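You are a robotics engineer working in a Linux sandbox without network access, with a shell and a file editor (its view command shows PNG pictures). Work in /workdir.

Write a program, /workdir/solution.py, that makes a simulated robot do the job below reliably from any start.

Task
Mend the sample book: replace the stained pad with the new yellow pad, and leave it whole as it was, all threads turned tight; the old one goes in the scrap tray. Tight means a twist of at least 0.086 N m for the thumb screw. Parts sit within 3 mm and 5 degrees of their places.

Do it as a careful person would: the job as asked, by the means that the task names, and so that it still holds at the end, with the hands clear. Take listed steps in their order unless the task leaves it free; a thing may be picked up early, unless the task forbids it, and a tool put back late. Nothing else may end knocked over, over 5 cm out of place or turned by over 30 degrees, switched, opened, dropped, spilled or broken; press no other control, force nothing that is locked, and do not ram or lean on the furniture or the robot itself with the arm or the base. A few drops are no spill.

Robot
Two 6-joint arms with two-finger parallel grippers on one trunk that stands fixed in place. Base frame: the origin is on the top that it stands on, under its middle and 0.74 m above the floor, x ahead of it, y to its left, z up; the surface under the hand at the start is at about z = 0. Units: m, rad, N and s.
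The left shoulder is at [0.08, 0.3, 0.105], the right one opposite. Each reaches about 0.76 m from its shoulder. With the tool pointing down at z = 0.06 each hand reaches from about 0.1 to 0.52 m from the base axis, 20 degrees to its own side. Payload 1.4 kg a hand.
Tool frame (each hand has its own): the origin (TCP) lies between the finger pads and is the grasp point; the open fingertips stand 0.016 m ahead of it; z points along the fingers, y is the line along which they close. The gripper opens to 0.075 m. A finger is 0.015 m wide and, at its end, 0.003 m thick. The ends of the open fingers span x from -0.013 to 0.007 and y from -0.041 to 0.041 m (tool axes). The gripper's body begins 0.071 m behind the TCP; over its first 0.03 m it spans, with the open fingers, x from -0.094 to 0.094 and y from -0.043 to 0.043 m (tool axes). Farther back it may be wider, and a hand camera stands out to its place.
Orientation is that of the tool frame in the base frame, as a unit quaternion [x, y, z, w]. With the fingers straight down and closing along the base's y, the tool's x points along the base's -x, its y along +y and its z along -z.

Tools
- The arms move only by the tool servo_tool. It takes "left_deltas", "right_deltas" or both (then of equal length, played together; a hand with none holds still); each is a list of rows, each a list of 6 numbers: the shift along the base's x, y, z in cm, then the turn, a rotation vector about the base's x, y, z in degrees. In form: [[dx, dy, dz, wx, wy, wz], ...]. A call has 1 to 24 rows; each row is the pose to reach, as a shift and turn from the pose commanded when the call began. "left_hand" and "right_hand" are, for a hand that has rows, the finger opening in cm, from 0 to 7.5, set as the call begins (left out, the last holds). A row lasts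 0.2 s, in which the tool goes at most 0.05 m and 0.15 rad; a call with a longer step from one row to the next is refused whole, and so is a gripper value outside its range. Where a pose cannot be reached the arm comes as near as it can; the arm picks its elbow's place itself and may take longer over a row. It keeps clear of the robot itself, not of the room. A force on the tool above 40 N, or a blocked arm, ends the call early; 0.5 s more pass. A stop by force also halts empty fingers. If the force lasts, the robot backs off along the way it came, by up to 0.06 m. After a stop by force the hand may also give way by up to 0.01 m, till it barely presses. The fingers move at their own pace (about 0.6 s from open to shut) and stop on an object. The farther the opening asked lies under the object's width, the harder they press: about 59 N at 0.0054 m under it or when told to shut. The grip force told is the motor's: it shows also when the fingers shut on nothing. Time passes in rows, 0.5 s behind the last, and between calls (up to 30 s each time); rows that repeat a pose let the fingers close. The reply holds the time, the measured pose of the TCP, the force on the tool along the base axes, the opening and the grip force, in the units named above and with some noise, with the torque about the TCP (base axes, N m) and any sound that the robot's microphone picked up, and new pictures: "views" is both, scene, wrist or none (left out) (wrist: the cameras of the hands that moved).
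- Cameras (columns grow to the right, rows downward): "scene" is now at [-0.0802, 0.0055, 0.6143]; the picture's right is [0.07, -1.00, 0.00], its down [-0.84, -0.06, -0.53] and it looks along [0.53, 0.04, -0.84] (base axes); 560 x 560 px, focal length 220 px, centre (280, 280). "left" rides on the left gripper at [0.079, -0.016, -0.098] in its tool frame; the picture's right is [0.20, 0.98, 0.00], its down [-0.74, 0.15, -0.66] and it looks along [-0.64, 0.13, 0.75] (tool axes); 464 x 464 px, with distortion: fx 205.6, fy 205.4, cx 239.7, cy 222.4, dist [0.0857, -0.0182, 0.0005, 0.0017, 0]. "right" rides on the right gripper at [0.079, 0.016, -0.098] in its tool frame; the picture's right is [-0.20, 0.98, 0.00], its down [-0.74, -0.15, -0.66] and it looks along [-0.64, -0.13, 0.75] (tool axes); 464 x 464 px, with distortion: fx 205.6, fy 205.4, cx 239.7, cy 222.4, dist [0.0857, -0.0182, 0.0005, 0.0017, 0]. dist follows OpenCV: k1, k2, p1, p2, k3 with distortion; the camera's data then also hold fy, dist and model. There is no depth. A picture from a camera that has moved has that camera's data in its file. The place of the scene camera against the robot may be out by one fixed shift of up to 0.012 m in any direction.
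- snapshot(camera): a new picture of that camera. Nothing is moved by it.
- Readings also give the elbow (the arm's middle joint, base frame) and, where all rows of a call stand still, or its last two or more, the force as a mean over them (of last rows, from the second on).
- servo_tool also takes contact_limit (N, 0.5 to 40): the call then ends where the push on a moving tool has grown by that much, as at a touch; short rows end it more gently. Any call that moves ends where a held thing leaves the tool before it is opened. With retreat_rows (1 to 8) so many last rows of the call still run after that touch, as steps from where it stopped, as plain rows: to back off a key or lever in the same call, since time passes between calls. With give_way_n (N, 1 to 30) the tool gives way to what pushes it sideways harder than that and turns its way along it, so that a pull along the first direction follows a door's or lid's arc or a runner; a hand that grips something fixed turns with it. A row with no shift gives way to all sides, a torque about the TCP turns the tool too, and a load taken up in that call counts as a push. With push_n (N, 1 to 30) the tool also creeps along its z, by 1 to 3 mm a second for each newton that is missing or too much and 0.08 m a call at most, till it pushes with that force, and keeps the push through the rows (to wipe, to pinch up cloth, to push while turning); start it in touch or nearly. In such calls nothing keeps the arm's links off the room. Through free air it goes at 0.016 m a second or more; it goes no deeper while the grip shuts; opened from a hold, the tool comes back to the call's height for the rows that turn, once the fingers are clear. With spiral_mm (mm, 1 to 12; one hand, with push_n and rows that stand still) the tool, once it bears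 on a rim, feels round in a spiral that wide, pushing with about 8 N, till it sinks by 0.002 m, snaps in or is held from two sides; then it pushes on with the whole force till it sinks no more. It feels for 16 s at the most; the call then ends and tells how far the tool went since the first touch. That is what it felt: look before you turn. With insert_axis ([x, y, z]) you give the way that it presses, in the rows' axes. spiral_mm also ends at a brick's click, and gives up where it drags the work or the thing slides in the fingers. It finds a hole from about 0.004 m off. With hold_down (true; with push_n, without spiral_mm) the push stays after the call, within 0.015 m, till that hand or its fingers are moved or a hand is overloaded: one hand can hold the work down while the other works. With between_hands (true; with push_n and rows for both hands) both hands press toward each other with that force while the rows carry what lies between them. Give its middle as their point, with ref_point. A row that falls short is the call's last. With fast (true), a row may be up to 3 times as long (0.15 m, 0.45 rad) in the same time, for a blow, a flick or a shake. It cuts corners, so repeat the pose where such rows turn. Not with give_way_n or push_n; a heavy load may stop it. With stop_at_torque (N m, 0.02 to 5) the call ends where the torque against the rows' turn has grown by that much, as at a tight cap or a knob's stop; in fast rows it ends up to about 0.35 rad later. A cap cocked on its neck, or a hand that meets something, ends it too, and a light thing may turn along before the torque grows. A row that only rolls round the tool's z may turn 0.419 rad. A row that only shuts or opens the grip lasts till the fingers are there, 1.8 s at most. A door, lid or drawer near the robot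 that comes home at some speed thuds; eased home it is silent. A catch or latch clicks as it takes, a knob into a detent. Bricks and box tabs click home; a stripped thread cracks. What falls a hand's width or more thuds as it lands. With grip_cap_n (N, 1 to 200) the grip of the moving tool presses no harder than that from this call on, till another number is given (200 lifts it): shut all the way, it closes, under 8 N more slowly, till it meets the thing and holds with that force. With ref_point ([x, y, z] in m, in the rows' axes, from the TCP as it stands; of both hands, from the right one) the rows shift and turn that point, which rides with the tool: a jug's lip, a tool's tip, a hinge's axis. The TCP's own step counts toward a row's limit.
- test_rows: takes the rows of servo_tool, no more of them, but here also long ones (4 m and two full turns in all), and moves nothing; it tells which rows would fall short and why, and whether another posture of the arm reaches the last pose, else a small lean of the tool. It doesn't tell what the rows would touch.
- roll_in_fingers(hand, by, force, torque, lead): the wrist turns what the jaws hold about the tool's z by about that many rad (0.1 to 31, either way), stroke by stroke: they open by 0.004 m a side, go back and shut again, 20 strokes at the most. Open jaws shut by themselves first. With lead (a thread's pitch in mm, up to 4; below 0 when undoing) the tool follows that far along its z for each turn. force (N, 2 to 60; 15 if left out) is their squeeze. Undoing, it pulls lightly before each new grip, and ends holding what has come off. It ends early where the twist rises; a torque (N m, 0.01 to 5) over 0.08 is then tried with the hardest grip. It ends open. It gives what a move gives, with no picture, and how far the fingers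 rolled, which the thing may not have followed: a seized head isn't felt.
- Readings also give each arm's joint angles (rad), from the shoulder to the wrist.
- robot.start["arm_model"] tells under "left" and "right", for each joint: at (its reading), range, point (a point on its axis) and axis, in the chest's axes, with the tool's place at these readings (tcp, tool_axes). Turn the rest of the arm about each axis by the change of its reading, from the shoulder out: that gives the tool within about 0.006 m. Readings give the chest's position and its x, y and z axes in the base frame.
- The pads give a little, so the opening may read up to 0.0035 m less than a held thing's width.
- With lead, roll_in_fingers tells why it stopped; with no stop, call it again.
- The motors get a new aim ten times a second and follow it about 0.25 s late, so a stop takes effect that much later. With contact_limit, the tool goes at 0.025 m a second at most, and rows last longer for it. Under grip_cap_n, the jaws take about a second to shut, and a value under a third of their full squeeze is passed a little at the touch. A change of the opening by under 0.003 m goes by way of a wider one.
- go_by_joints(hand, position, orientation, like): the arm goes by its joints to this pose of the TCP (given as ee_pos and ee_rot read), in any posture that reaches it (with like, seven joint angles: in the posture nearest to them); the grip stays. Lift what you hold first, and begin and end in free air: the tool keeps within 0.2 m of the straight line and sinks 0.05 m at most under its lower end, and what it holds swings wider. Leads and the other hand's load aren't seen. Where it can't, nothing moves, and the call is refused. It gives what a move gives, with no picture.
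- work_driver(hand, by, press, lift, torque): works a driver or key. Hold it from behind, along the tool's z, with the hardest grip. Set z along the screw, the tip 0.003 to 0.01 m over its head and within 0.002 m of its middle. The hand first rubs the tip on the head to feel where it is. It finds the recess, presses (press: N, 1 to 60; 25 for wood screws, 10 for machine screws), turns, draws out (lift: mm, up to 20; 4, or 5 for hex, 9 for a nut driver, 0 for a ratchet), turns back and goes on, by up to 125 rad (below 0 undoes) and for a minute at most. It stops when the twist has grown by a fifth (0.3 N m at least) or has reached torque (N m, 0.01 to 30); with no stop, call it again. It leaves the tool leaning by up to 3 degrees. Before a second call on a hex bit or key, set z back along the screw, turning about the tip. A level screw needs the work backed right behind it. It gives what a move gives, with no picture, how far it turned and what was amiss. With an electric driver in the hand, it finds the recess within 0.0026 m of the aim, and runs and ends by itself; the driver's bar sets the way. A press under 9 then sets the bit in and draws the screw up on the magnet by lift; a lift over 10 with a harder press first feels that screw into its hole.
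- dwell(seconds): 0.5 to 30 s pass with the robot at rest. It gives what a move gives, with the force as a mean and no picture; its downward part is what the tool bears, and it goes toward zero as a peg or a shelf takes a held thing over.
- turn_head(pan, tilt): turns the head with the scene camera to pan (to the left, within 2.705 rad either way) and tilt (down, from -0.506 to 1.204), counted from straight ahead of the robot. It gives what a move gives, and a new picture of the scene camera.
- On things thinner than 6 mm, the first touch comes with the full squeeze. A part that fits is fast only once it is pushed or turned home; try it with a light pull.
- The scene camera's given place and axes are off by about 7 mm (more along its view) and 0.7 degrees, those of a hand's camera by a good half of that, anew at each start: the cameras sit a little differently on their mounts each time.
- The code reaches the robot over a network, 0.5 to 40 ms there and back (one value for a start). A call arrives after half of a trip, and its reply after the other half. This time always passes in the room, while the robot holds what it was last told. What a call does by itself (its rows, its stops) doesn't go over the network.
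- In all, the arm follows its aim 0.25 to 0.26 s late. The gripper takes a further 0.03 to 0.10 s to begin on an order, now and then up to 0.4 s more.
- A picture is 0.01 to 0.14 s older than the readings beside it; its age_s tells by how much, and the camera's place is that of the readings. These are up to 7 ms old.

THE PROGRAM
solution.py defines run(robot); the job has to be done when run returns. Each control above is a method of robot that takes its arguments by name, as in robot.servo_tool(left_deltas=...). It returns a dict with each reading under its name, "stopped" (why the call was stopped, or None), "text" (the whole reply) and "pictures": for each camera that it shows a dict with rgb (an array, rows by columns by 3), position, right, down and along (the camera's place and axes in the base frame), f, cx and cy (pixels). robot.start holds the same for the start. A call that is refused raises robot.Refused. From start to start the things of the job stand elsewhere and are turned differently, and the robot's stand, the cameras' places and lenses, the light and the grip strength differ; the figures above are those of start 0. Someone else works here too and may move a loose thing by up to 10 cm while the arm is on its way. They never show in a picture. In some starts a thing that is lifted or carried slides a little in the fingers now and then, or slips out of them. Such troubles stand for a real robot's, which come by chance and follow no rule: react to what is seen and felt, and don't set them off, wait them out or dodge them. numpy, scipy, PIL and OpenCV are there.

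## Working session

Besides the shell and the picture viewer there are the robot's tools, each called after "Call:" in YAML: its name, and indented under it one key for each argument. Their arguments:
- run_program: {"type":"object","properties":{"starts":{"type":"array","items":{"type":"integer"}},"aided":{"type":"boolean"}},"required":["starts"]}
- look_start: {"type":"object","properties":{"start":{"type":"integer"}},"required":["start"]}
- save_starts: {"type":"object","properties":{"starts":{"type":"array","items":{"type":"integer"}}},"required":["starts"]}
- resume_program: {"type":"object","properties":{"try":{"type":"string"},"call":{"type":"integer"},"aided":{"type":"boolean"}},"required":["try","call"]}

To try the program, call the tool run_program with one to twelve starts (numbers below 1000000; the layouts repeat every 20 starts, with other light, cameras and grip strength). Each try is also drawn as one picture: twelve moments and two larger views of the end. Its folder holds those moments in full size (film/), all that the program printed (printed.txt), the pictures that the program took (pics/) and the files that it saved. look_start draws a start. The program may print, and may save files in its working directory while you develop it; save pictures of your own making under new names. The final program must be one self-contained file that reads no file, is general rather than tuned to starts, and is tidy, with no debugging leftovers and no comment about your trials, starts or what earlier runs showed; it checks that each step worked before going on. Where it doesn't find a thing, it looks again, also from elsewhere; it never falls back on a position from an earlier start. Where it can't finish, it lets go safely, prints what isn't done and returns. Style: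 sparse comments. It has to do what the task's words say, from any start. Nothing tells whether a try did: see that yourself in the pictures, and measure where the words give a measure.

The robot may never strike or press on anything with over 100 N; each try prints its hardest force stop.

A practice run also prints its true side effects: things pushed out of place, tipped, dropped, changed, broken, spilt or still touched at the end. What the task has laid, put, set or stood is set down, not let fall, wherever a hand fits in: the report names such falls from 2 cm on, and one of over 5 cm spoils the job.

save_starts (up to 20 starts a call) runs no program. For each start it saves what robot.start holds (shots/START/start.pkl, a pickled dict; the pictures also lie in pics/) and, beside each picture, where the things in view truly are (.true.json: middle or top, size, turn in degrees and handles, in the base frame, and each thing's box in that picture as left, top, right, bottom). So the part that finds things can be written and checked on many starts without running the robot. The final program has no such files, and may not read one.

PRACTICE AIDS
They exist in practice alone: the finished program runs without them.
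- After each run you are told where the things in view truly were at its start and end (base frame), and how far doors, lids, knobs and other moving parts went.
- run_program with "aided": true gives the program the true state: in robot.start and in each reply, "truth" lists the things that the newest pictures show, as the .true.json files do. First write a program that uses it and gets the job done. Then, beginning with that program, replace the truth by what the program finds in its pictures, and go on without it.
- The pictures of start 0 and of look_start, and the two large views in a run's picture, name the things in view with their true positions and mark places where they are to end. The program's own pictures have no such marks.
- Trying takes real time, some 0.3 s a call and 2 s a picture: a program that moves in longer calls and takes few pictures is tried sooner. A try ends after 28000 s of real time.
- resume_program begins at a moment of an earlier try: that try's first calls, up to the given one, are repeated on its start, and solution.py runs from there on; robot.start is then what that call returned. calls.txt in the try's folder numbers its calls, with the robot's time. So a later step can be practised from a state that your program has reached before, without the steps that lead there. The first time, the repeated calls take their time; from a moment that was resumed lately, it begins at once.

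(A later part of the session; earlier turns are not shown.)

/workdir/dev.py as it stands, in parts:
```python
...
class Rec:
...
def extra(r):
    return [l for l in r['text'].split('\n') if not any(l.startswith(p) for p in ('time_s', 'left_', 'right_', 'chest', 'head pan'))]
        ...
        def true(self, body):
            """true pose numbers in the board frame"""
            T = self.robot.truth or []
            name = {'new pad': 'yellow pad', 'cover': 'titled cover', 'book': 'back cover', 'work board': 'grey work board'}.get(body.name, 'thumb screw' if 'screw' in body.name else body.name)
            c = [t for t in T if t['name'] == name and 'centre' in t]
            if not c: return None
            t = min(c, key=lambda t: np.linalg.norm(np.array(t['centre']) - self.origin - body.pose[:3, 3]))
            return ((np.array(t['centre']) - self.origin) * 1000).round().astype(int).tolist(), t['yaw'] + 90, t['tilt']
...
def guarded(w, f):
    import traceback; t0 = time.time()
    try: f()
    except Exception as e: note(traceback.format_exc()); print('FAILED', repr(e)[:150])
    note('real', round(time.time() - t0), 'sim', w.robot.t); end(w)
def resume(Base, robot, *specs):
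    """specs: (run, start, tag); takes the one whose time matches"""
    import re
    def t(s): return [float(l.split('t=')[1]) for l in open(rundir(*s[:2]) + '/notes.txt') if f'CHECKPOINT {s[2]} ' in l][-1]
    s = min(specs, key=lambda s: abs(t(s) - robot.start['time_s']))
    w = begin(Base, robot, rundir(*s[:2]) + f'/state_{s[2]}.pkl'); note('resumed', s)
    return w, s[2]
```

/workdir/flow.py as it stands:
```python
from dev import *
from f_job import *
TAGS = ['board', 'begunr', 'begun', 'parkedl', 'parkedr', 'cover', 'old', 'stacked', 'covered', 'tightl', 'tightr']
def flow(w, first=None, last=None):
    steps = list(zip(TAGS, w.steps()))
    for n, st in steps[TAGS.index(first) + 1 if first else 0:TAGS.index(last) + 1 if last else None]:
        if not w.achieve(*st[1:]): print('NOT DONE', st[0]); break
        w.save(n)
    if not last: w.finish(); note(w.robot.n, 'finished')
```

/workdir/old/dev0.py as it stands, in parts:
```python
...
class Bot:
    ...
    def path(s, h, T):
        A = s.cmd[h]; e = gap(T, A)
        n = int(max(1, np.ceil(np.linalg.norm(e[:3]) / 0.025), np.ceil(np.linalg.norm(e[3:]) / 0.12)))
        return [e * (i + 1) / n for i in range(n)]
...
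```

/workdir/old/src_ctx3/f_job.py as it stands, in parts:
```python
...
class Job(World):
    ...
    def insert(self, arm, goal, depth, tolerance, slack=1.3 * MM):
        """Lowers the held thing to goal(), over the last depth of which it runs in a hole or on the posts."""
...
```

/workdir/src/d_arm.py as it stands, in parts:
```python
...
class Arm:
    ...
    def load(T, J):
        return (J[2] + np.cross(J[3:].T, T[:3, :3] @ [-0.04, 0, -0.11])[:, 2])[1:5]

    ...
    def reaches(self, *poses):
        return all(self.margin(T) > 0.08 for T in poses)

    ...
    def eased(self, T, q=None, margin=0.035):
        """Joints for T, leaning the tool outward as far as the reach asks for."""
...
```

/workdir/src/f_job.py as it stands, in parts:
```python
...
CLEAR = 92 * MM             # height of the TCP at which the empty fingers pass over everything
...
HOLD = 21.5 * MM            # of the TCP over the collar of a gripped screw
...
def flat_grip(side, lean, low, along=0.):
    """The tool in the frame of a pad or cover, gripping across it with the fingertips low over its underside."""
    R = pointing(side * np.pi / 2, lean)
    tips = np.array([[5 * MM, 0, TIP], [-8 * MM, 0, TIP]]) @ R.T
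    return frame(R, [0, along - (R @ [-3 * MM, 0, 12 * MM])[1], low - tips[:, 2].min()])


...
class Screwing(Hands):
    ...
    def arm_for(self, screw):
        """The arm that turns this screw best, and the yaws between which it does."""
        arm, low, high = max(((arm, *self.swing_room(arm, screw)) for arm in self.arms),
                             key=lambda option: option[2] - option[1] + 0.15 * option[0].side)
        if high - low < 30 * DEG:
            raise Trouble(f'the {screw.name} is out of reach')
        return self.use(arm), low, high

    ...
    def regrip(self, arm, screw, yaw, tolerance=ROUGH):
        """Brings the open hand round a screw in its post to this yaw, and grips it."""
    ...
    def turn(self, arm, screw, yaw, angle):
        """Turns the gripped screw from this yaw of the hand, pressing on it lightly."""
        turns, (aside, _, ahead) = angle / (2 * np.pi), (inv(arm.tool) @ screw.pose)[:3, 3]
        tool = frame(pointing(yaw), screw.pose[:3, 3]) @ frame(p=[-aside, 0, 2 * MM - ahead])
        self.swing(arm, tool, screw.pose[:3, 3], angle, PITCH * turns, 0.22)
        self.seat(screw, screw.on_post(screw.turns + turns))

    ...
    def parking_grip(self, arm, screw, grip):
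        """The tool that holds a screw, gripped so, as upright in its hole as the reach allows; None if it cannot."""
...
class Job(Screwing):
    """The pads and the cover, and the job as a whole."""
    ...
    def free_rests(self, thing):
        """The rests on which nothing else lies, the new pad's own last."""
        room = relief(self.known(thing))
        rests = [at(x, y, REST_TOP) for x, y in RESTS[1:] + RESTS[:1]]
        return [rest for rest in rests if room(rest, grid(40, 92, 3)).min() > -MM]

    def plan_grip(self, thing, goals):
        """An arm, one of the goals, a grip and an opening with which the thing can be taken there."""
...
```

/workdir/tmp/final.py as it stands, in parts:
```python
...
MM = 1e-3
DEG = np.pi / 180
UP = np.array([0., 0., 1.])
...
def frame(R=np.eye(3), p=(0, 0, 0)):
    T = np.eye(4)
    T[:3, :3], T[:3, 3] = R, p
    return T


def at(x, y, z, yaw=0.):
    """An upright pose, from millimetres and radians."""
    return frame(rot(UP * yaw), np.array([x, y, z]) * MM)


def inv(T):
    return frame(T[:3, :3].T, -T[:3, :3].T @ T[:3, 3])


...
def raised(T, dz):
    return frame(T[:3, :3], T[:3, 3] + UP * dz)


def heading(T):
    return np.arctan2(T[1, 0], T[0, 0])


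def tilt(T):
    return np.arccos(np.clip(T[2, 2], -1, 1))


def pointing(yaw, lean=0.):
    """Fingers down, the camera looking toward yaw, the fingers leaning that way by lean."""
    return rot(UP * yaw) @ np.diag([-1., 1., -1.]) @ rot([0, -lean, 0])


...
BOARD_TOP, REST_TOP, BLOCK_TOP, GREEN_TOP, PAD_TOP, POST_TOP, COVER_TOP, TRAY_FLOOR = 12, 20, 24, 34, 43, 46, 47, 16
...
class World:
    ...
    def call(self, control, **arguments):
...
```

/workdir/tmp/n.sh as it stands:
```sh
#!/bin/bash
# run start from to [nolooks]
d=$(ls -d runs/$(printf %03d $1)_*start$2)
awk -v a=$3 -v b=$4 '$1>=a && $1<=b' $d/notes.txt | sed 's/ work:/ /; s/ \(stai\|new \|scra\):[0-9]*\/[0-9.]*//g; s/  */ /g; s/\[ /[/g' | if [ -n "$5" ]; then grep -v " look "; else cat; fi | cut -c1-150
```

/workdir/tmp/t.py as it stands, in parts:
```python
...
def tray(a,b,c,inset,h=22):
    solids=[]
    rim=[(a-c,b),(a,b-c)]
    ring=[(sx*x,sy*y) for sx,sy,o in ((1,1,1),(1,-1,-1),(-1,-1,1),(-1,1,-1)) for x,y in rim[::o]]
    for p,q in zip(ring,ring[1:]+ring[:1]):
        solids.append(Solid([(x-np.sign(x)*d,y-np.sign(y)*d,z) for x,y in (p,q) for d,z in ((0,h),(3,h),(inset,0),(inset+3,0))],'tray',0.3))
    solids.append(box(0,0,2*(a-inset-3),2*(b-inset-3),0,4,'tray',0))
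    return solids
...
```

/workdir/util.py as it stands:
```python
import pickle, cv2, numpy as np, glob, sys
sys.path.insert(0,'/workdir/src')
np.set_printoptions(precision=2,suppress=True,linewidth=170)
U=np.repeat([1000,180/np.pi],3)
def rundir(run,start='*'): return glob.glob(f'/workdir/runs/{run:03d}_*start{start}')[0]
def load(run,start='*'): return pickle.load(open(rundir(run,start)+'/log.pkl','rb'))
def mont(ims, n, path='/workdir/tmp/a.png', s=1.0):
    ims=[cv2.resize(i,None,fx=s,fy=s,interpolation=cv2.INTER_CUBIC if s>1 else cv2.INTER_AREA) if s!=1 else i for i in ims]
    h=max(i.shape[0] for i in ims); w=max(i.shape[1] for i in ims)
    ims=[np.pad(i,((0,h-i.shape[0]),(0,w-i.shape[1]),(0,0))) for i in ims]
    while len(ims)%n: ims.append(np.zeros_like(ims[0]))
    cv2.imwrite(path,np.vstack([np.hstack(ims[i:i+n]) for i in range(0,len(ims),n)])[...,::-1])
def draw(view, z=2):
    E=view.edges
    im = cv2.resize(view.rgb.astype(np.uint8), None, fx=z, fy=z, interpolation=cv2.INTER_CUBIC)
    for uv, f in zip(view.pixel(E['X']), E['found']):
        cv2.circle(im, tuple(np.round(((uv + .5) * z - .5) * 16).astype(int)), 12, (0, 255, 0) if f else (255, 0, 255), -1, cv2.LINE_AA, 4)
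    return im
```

View /workdir/runs/028_start107/film.png

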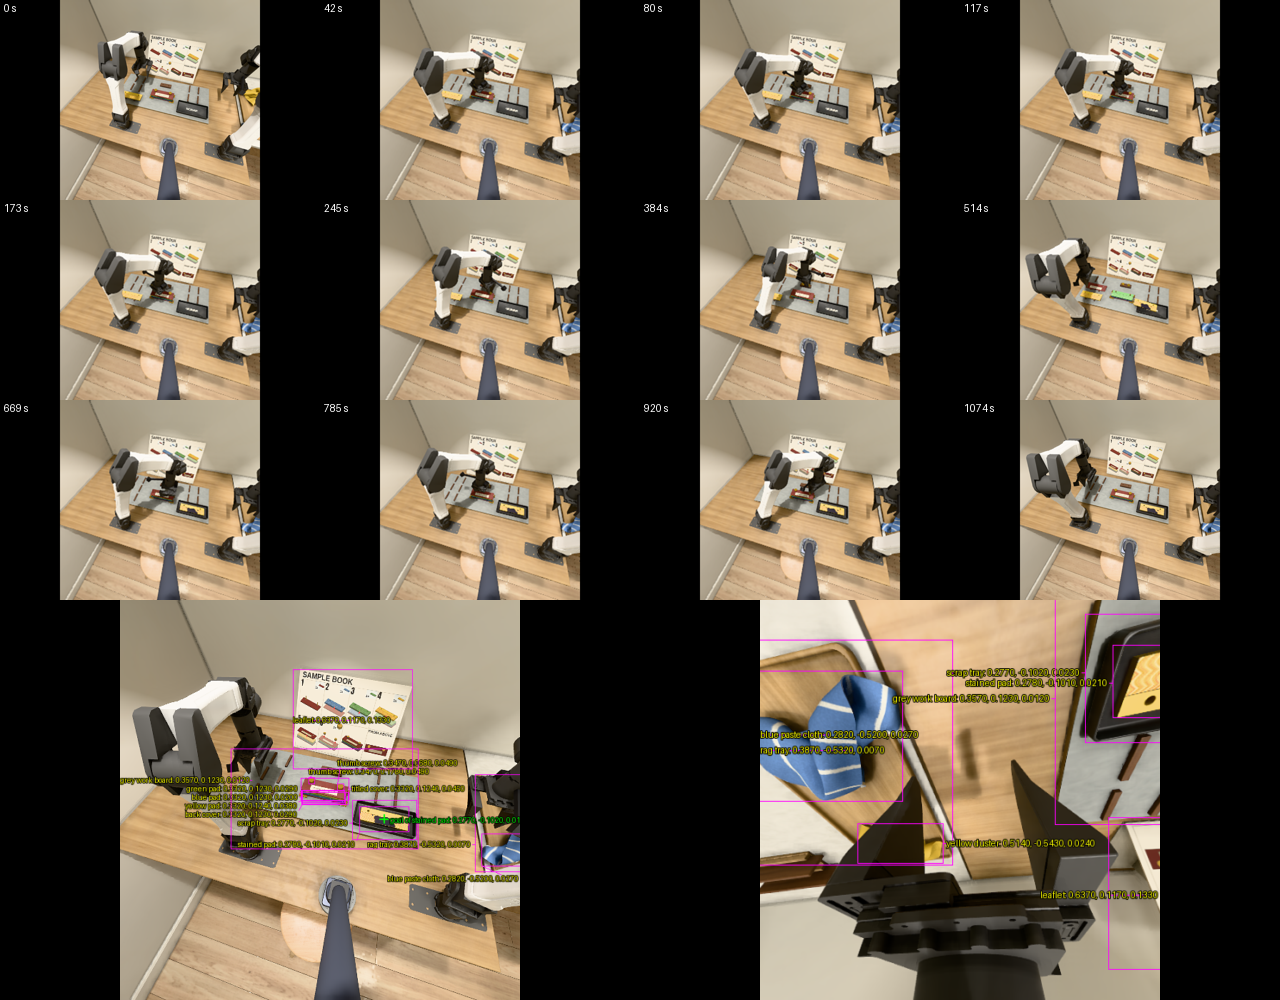

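```bash
cd /workdir; cp solution.py old/final_028.py; python - <<'EOF'
import glob,re
for d in sorted(glob.glob('runs/027_*'),key=lambda s:int(s.split('start')[-1])):
    row=[]; tw=[]
    for l in open(d+'/notes.txt'):
        m=re.match(r'\d+ (down|turned|tight) .*true \(\[(-?\d+), (-?\d+), (\d+)\], (-?[\d.]+)',l)
        if m and m[1]=='down': y0=float(m[5])
        if m and m[1]=='tight': row.append(f'offered {y0:.0f} end {float(m[5]):.0f} diff {(float(m[5])-y0+180)%360-180:.0f} tw '+' '.join(tw[-5:])); tw=[]
        m=re.match(r'\d+ (short )?twist (\S+)',l)
        if m: tw.append(('s' if m[1] else '')+m[2])
    print(d[-2:],' | '.join(row))
EOF
```

```text
10 offered 205 end 127 diff -78 tw s0.08 s0.14 s0.18 s0.31 s0.31 | offered 152 end 100 diff -52 tw s0.08 s0.08 s0.11 s0.2 s0.32
19 offered 153 end 91 diff -62 tw s0.09 s0.11 s0.18 s0.35 s0.23 | offered 155 end 103 diff -52 tw s0.07 s0.1 s0.19 s0.24 s0.26
20 offered 152 end 98 diff -54 tw s0.09 s0.1 s0.19 s0.24 s0.27 | offered 133 end 79 diff -54 tw s0.05 s0.06 s0.12 s0.21 s0.31
21 offered 149 end 95 diff -54 tw s0.06 s0.15 s0.12 s0.24 s0.38 | offered 149 end 88 diff -61 tw s0.09 s0.06 s0.2 s0.27 s0.3
23 offered 151 end 107 diff -44 tw s0.07 s0.1 s0.13 s0.21 s0.29 | offered -11 end -70 diff -59 tw s0.06 s0.12 s0.19 s0.31 s0.24
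25 offered 153 end 108 diff -45 tw s0.09 s0.1 s0.12 s0.2 s0.23 | offered 262 end 218 diff -44 tw s0.06 s0.01 s0.11 s0.21 s0.22
27 offered 152 end 108 diff -44 tw s0.07 s0.06 s0.16 s0.26 s0.3 | offered 152 end 104 diff -48 tw s0.1 s0.24 s0.18 s0.21 s0.25
28 offered 70 end -80 diff -150 tw s0.09 s0.08 s0.11 s0.3 s0.34 | offered 128 end 77 diff -51 tw s0.06 s0.08 s0.14 s0.23 s0.34
33 offered 151 end 99 diff -52 tw s0.08 s0.09 s0.13 s0.28 s0.19 | offered 150 end 98 diff -52 tw s0.05 s0.07 s0.09 s0.25 s0.28
35 offered -65 end 245 diff -50 tw s0.08 s0.11 s0.11 s0.21 s0.39 | offered 147 end 98 diff -49 tw s0.07 s0.06 s0.13 s0.22 s0.31
36 offered 151 end 108 diff -43 tw s0.07 s0.09 s0.14 s0.23 s0.3 | offered 151 end 98 diff -53 tw s0.11 s0.11 s0.19 s0.32 s0.29
37 offered 153 end 102 diff -51 tw s0.08 s0.09 s0.14 s0.24 s0.26 | offered 133 end 70 diff -63 tw s0.05 s0.1 s0.15 s0.32 s0.21
```

```bash
cd /workdir; grep "CHECKPOINT in" runs/027_start27/notes.txt; tmp/n.sh 27 27 520 580 x; cat > solution.py <<'EOF'
import sys; sys.path.insert(0, '/workdir')
from flow import *
def run(robot):
    w, tag = resume(Job, robot, (27, 27, 'inl'))
    def go():
        screw = w.screws[0]
        arm, low, high = w.arm_for(screw)
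        free = 2 * np.pi * screw.turns - 60 * DEG
        count = int(np.ceil(free / (high - low)))
        for _ in range(count):
            w.regrip(arm, screw, high); w.turn(arm, screw, high, -free / count)
        for squeeze in (26, 26, 26, 40, 59):
            w.squeeze = squeeze; yaw = high
            w.regrip(arm, screw, yaw)
            for k in range(7):
                if yaw - 15 * DEG < low: break
                w.turn(arm, screw, yaw, -15 * DEG); yaw -= 15 * DEG
                tw = [arm.twist]
                for _ in range(3): w.call('snapshot', camera=arm.name) if _ == 0 else w.call('dwell', seconds=0.5); tw.append(arm.twist)
                print(squeeze, round(arm.squeeze), 'hand %.0f' % (heading(arm.tool) / DEG), 'true', w.true(screw), tw, [e for r in w.robot.log[-5:] for e in extra(r[3]) if 'ound' in e or 'crack' in e])
    guarded(w, go)
EOF
```

```text
418 CHECKPOINT inl t=682
554 CHECKPOINT inr t=895
536 above [0.9 -0.57 8.09 0.04 0.06 -0.03] true ([16, -56, 62], 152.0, 0)
537 pressed [0.13 -0.23 -0.93 0.72 1.28 -0.02] true ([16, -55, 54], 152.0, 1)
538 down [-0.5 0.15 -0.28 0.73 1.19 -0.14] true ([16, -55, 54], 152.0, 1)
540 turned [-0.61 -0.37 -0.68 1.15 -0.42 -98.84] true ([15, -55, 53], 54.0, 0)
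551 lifted 3.0 2.3 follows 2.3 [14.2 -55.49 52.83 1.51 -0.83 -119.76] true ([15, -55, 56], 54.0, 1)
554 CHECKPOINT inr t=895
558 twist 0.07 [14.51 -55.13 50.65 0. 0. 0. ] true ([16, -56, 53], 232.0, 0)
564 twist 0.11 [14.58 -55.11 50.29 0. 0. 0. ] true ([15, -56, 53], 50.0, 0)
569 twist 0.09 [14.48 -55.14 49.93 0. 0. 0. ] true ([16, -56, 52], 229.0, 0)
574 twist 0.04 [14.54 -55.12 49.58 0. 0. 0. ] true ([15, -56, 52], 47.0, 0)
579 twist 0.1 [14.48 -55.14 49.22 0. 0. 0. ] true ([15, -56, 52], 226.0, 0)
```

Call:
resume_program:
  try: "runs/027_start27"
  call: 418
  aided: true

```text
start 27: the program ran to its end; ended at 920 s after 185 calls; force stops 0; side effects: none; picture: runs/029_start27/film.png
truly, at the start (base frame, m): blue pad middle [0.332, 0.123, 0.02], turned -90.0 degrees; green pad middle [0.332, 0.123, 0.029], turned -90.0 degrees; yellow pad middle [0.272, 0.348, 0.025], turned -90.0 degrees; titled cover middle [0.332, 0.123, 0.045], turned -90.0 degrees; thumb screw middle [0.347, 0.178, 0.049], turned -90.0 degrees; thumb screw middle [0.347, 0.068, 0.049], turned -90.0 degrees; stained pad middle [0.332, 0.123, 0.038], turned -90.0 degrees; scrap tray top [0.277, -0.102, 0.016], turned -90.0 degrees; grey work board middle [0.357, 0.123, 0.012], turned -90.0 degrees; back cover middle [0.332, 0.123, 0.029], turned -90.0 degrees; scrap tray middle [0.277, -0.102, 0.023], turned -90.0 degrees; rag tray middle [0.387, -0.532, 0.007], turned -90.0 degrees; blue paste cloth middle [0.282, -0.52, 0.027], its own corners [[0.344, -0.52, 0.015], [0.302, -0.596, 0.006], [0.351, -0.554, 0.006], [0.242, -0.429, 0.001]], 20% lying open; leaflet middle [0.637, 0.117, 0.133], turned -93.0 degrees; yellow duster middle [0.514, -0.543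, 0.024], its own corners [[0.421, -0.515, 0.007], [0.455, -0.565, 0.006], [0.565, -0.621, 0.006], [0.52, -0.442, 0.016]], 25% lying open
truly, at the end (base frame, m): blue pad middle [0.331, 0.123, 0.02], turned -90.0 degrees; green pad middle [0.332, 0.123, 0.029], turned -90.0 degrees; yellow pad middle [0.332, 0.124, 0.038], turned -90.0 degrees; titled cover middle [0.332, 0.124, 0.045], turned -90.0 degrees; thumb screw middle [0.346, 0.179, 0.049], turned -13.0 degrees; thumb screw middle [0.442, 0.1, 0.027], turned 84.0 degrees; stained pad middle [0.277, -0.102, 0.021], turned -90.0 degrees; scrap tray top [0.277, -0.102, 0.016], turned -90.0 degrees; back cover middle [0.331, 0.124, 0.029], turned -90.0 degrees; grey work board middle [0.357, 0.123, 0.012], turned -90.0 degrees; blue paste cloth middle [0.282, -0.52, 0.027], its own corners [[0.344, -0.52, 0.015], [0.302, -0.596, 0.006], [0.351, -0.554, 0.006], [0.242, -0.429, 0.001]], 20% lying open; rag tray middle [0.387, -0.532, 0.007], turned -90.0 degrees; leaflet middle [0.637, 0.117, 0.133], turned -93.0 degrees; scrap tray middle [0.277, -0.102, 0.023], turned -90.0 degrees; yellow duster middle [0.514, -0.543, 0.024], its own corners [[0.421, -0.515, 0.007], [0.455, -0.565, 0.006], [0.565, -0.621, 0.006], [0.52, -0.442, 0.016]], 25% lying open
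26 23 hand -116 true ([16, 56, 49], 217.0, 0) [0.06, 0.06, 0.08, 0.07] []
26 23 hand -131 true ([15, 56, 50], 202.0, 0) [0.1, 0.1, 0.09, 0.07] []
26 23 hand -146 true ([15, 56, 50], 187.0, 0) [0.11, 0.11, 0.13, 0.06] []
26 23 hand -161 true ([16, 56, 49], 172.0, 0) [0.1, 0.1, 0.09, 0.07] []
26 23 hand -176 true ([16, 55, 49], 157.0, 0) [0.11, 0.11, 0.1, 0.08] []
26 23 hand 169 true ([16, 55, 49], 143.0, 0) [0.14, 0.14, 0.11, 0.13] []
26 22 hand 154 true ([16, 55, 49], 128.0, 0) [0.14, 0.14, 0.14, 0.09] []
26 23 hand -116 true ([15, 55, 49], 123.0, 0) [0.17, 0.17, 0.16, 0.16] []
26 23 hand -130 true ([15, 55, 49], 110.0, 0) [0.26, 0.26, 0.17, 0.18] []
26 24 hand -145 true ([15, 55, 49], 101.0, 0) [0.26, 0.26, 0.22, 0.18] []
26 23 hand -160 true ([15, 55, 49], 100.0, 0) [0.19, 0.19, 0.2, 0.16] []
26 23 hand -176 true ([15, 55, 49], 99.0, 0) [0.26, 0.26, 0.22, 0.12] []
26 23 hand 170 true ([15, 55, 49], 98.0, 0) [0.26, 0.26, 0.21, 0.19] []
26 23 hand 154 true ([16, 55, 49], 98.0, 0) [0.13, 0.13, 0.14, 0.16] []
26 22 hand -116 true ([15, 55, 49], 97.0, 0) [0.16, 0.16, 0.14, 0.15] []
26 24 hand -130 true ([15, 55, 49], 97.0, 0) [0.26, 0.26, 0.18, 0.21] []
26 23 hand -145 true ([15, 55, 49], 96.0, 0) [0.19, 0.19, 0.19, 0.15] []
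26 22 hand -161 true ([15, 55, 49], 95.0, 0) [0.17, 0.17, 0.18, 0.14] []
26 23 hand -175 true ([15, 55, 49], 95.0, 0) [0.24, 0.24, 0.19, 0.19] []
26 23 hand 170 true ([16, 55, 49], 94.0, 0) [0.19, 0.19, 0.16, 0.15] []
26 23 hand 154 true ([16, 55, 49], 93.0, 0) [0.21, 0.21, 0.18, 0.16] []
40 35 hand -115 true ([16, 55, 49], 83.0, 0) [0.49, 0.49, 0.39, 0.33] []
40 34 hand -130 true ([16, 55, 49], 82.0, 0) [0.25, 0.25, 0.18, 0.18] []
40 36 hand -145 true ([15, 55, 49], 78.0, 0) [0.39, 0.39, 0.31, 0.24] []
40 35 hand -160 true ([15, 55, 49], 77.0, 0) [0.26, 0.26, 0.25, 0.2] []
40 34 hand -176 true ([15, 55, 49], 77.0, 0) [0.26, 0.26, 0.21, 0.16] []
40 32 hand 169 true ([14, 56, 49], 77.0, 0) [0.17, 0.17, 0.13, 0.13] []
FAILED Trouble('the left arm was stopped (stopped in row 4 (left hand): the held thing left the tool; the commanded pose is now the measured one)')
```

```bash
cd /workdir; python build.py solution.py; cmp solution.py old/final_028.py && echo same; ls runs | tail -15; cat runs/028_start101/printed.txt; df -h /workdir | tail -1; du -sh runs
```

```text
1801 lines []
same
027_start36
027_start37
028_start100
028_start101
028_start103
028_start104
028_start105
028_start107
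028_start109
028_start111
028_start113
028_start115
028_start116
028_start118
029_start27
The sample book is mended.
/dev/vda        252G   11G   71G  13% /
9.0G	runs
```

```bash
cd /workdir; ls tmp/*.py | tr '\n' ' '; cat > tmp/reach.py <<'EOF'
import sys; sys.path.insert(0,'/workdir')
from off import *
class R:
    start=pickle.load(open(rundir(27,27)+'/start.pkl','rb')); Refused=Exception
J=Job(R()); keep=[dict(vars(b)) for b in J.bodies]
def attempt(f):
    try: return f()
    except Trouble as t: return None
def check(x,y,yaw):
    for b,k in zip(J.bodies,keep): vars(b).update(k)
    J.base=inv(at(x,y,0,yaw*DEG)); out=[]
    J.use=lambda arm: arm
    for arm in J.arms:
        ok=all(attempt(lambda: arm.eased(frame(pointing(-arm.side*a*DEG),np.array([px,arm.side*py,z])*MM))) is not None for px,py,z,a in ((0,190,120,20),(-20,130,110,70),(0,90,110,30)))
        if not ok: out.append('begin'+arm.name[0])
    for yy in (0,-55):
        if attempt(lambda: J.left.eased(frame(pointing(-90*DEG),[0,yy*MM,CLEAR]))) is None: out.append(f'lookbook{yy}')
    if not J.left.reaches(flat_grip(-1,0,27*MM)): out.append('reseat')
    if attempt(lambda: J.right.eased(frame(pointing(90*DEG),J.tray.pose[:3,3]+[0,.02,.11]))) is None: out.append('traylook')
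    info=[]
    for s in J.screws:
        r=attempt(lambda: J.arm_for(s))
        if r is None: out.append('arm_for'); continue
        T=J.parking_grip(r[0],s,inv(frame(pointing(0.),UP*HOLD)))
        if T is None: out.append('park'+s.name[0]); continue
        info.append(f'{r[0].name[0]}{(r[2]-r[1])/DEG:.0f}/{tilt(T@inv(frame(pointing(0.),UP*HOLD)))/DEG:.0f}')
    for s in J.screws: s.pose,s.holder=s.hole,None
    def plan(thing,goals,name):
        r=attempt(lambda: J.plan_grip(thing,goals))
        if r is None: out.append(name); thing.lost=False; thing.pose=goals[0]; return
        thing.pose,thing.holder=r[1],None; info.append(r[0].name[0])
    plan(J.cover,J.free_rests(J.cover),'coveroff')
    plan(J.old,[raised(J.tray.pose,4*MM)],'scrap')
    plan(J.new,[at(0,0,GREEN_TOP)],'new')
    plan(J.cover,[at(0,0,PAD_TOP)],'coveron')
    print(x,y,yaw,' '.join(info),'FAIL '+' '.join(out) if out else '',flush=True)
xs=list(map(int,sys.argv[1].split(',')))
for x in xs:
    for y in (-127,-77,-27,23,73,123,173): check(x,y,0)
for x in xs:
  if x in (282,332):
    for y in (-27,123):
        for yaw in (-12,12): check(x,y,yaw)
EOF
(timeout 560 python tmp/reach.py 232,282 > tmp/r1.txt 2>&1 &) ; timeout 560 python tmp/reach.py 332,382 > tmp/r2.txt 2>&1; sleep 15; cat tmp/r1.txt tmp/r2.txt
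```

```text
tmp/batch.py tmp/batch2.py tmp/bias.py tmp/bk.py tmp/bore.py tmp/c2.py tmp/cm.py tmp/cm2.py tmp/conv.py tmp/cr.py tmp/cv.py tmp/e.py tmp/ev.py tmp/final.py tmp/fr.py tmp/gold.py tmp/h.py tmp/h2.py tmp/h3.py tmp/hist.py tmp/hs.py tmp/hs2.py tmp/mm.py tmp/pg.py tmp/pl.py tmp/q.py tmp/r.py tmp/reach.py tmp/s.py tmp/sc.py tmp/share.py tmp/sl.py tmp/slide.py tmp/t.py tmp/tv.py tmp/v.py tmp/z.py 232 -127 0 l200/2 r200/0 l r r l FAIL reseat
232 -77 0 l200/0 r200/0 l r l l 
232 -27 0 l200/0 l200/0 l r l l 
232 23 0 l200/0 l200/0 l r l l 
232 73 0 l200/0 l200/0 l r l l 
232 123 0 l200/0 l200/0 l l l l 
232 173 0 l200/0 l200/0 l l l l 
282 -127 0 r200/0 r200/0 l r r l FAIL reseat
282 -77 0 l200/0 r200/0 l r l l 
282 -27 0 l200/0 r200/0 l r l l 
282 23 0 l200/0 l200/0 l r l l 
282 73 0 l200/0 l200/0 l l l l 
282 123 0 l200/0 l200/0 l l l l 
282 173 0 l200/0 l200/0 l l l l 
282 -27 -12 l200/0 r200/0 l r l l 
282 -27 12 l200/0 r200/0 l r l l 
282 123 -12 l200/0 l200/0 l l l l 
282 123 12 l200/0 l200/0 l l l l 
332 -127 0 r200/0 r200/0 l r r l FAIL reseat
332 -77 0 r200/0 r200/0 l r l l FAIL reseat
332 -27 0 l200/0 r200/0 l r l l 
332 23 0 l200/0 r200/0 l r l l 
332 73 0 l200/0 l200/0 l l l l 
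332 123 0 l200/0 l200/0 l l l l 
332 173 0 l200/0 l200/0 l l l l 
382 -127 0 r200/0 r200/0 r r r r FAIL lookbook-55 reseat
382 -77 0 r60/2 r200/0 l r l l FAIL reseat
382 -27 0 l70/6 r200/2 l r l l FAIL reseat
382 23 0 l200/2 r80/6 l r l l 
382 73 0 l200/0 l50/2 l l l l 
382 123 0 l200/0 l200/0 l l l l 
382 173 0 l200/0 l200/0 l l l l 
332 -27 -12 l200/2 r200/0 l r l l 
332 -27 12 l200/0 r200/0 l r l l 
332 123 -12 l200/0 l200/0 l l l l 
332 123 12 l200/0 l200/0 l l l l 
```

```bash
cd /workdir; cp stub.py solution.py; cat solution.py
```

```text
import sys; sys.path.insert(0, '/workdir')
from flow import *
def run(robot):
    w = begin(Job, robot)
    guarded(w, lambda: flow(w))
```

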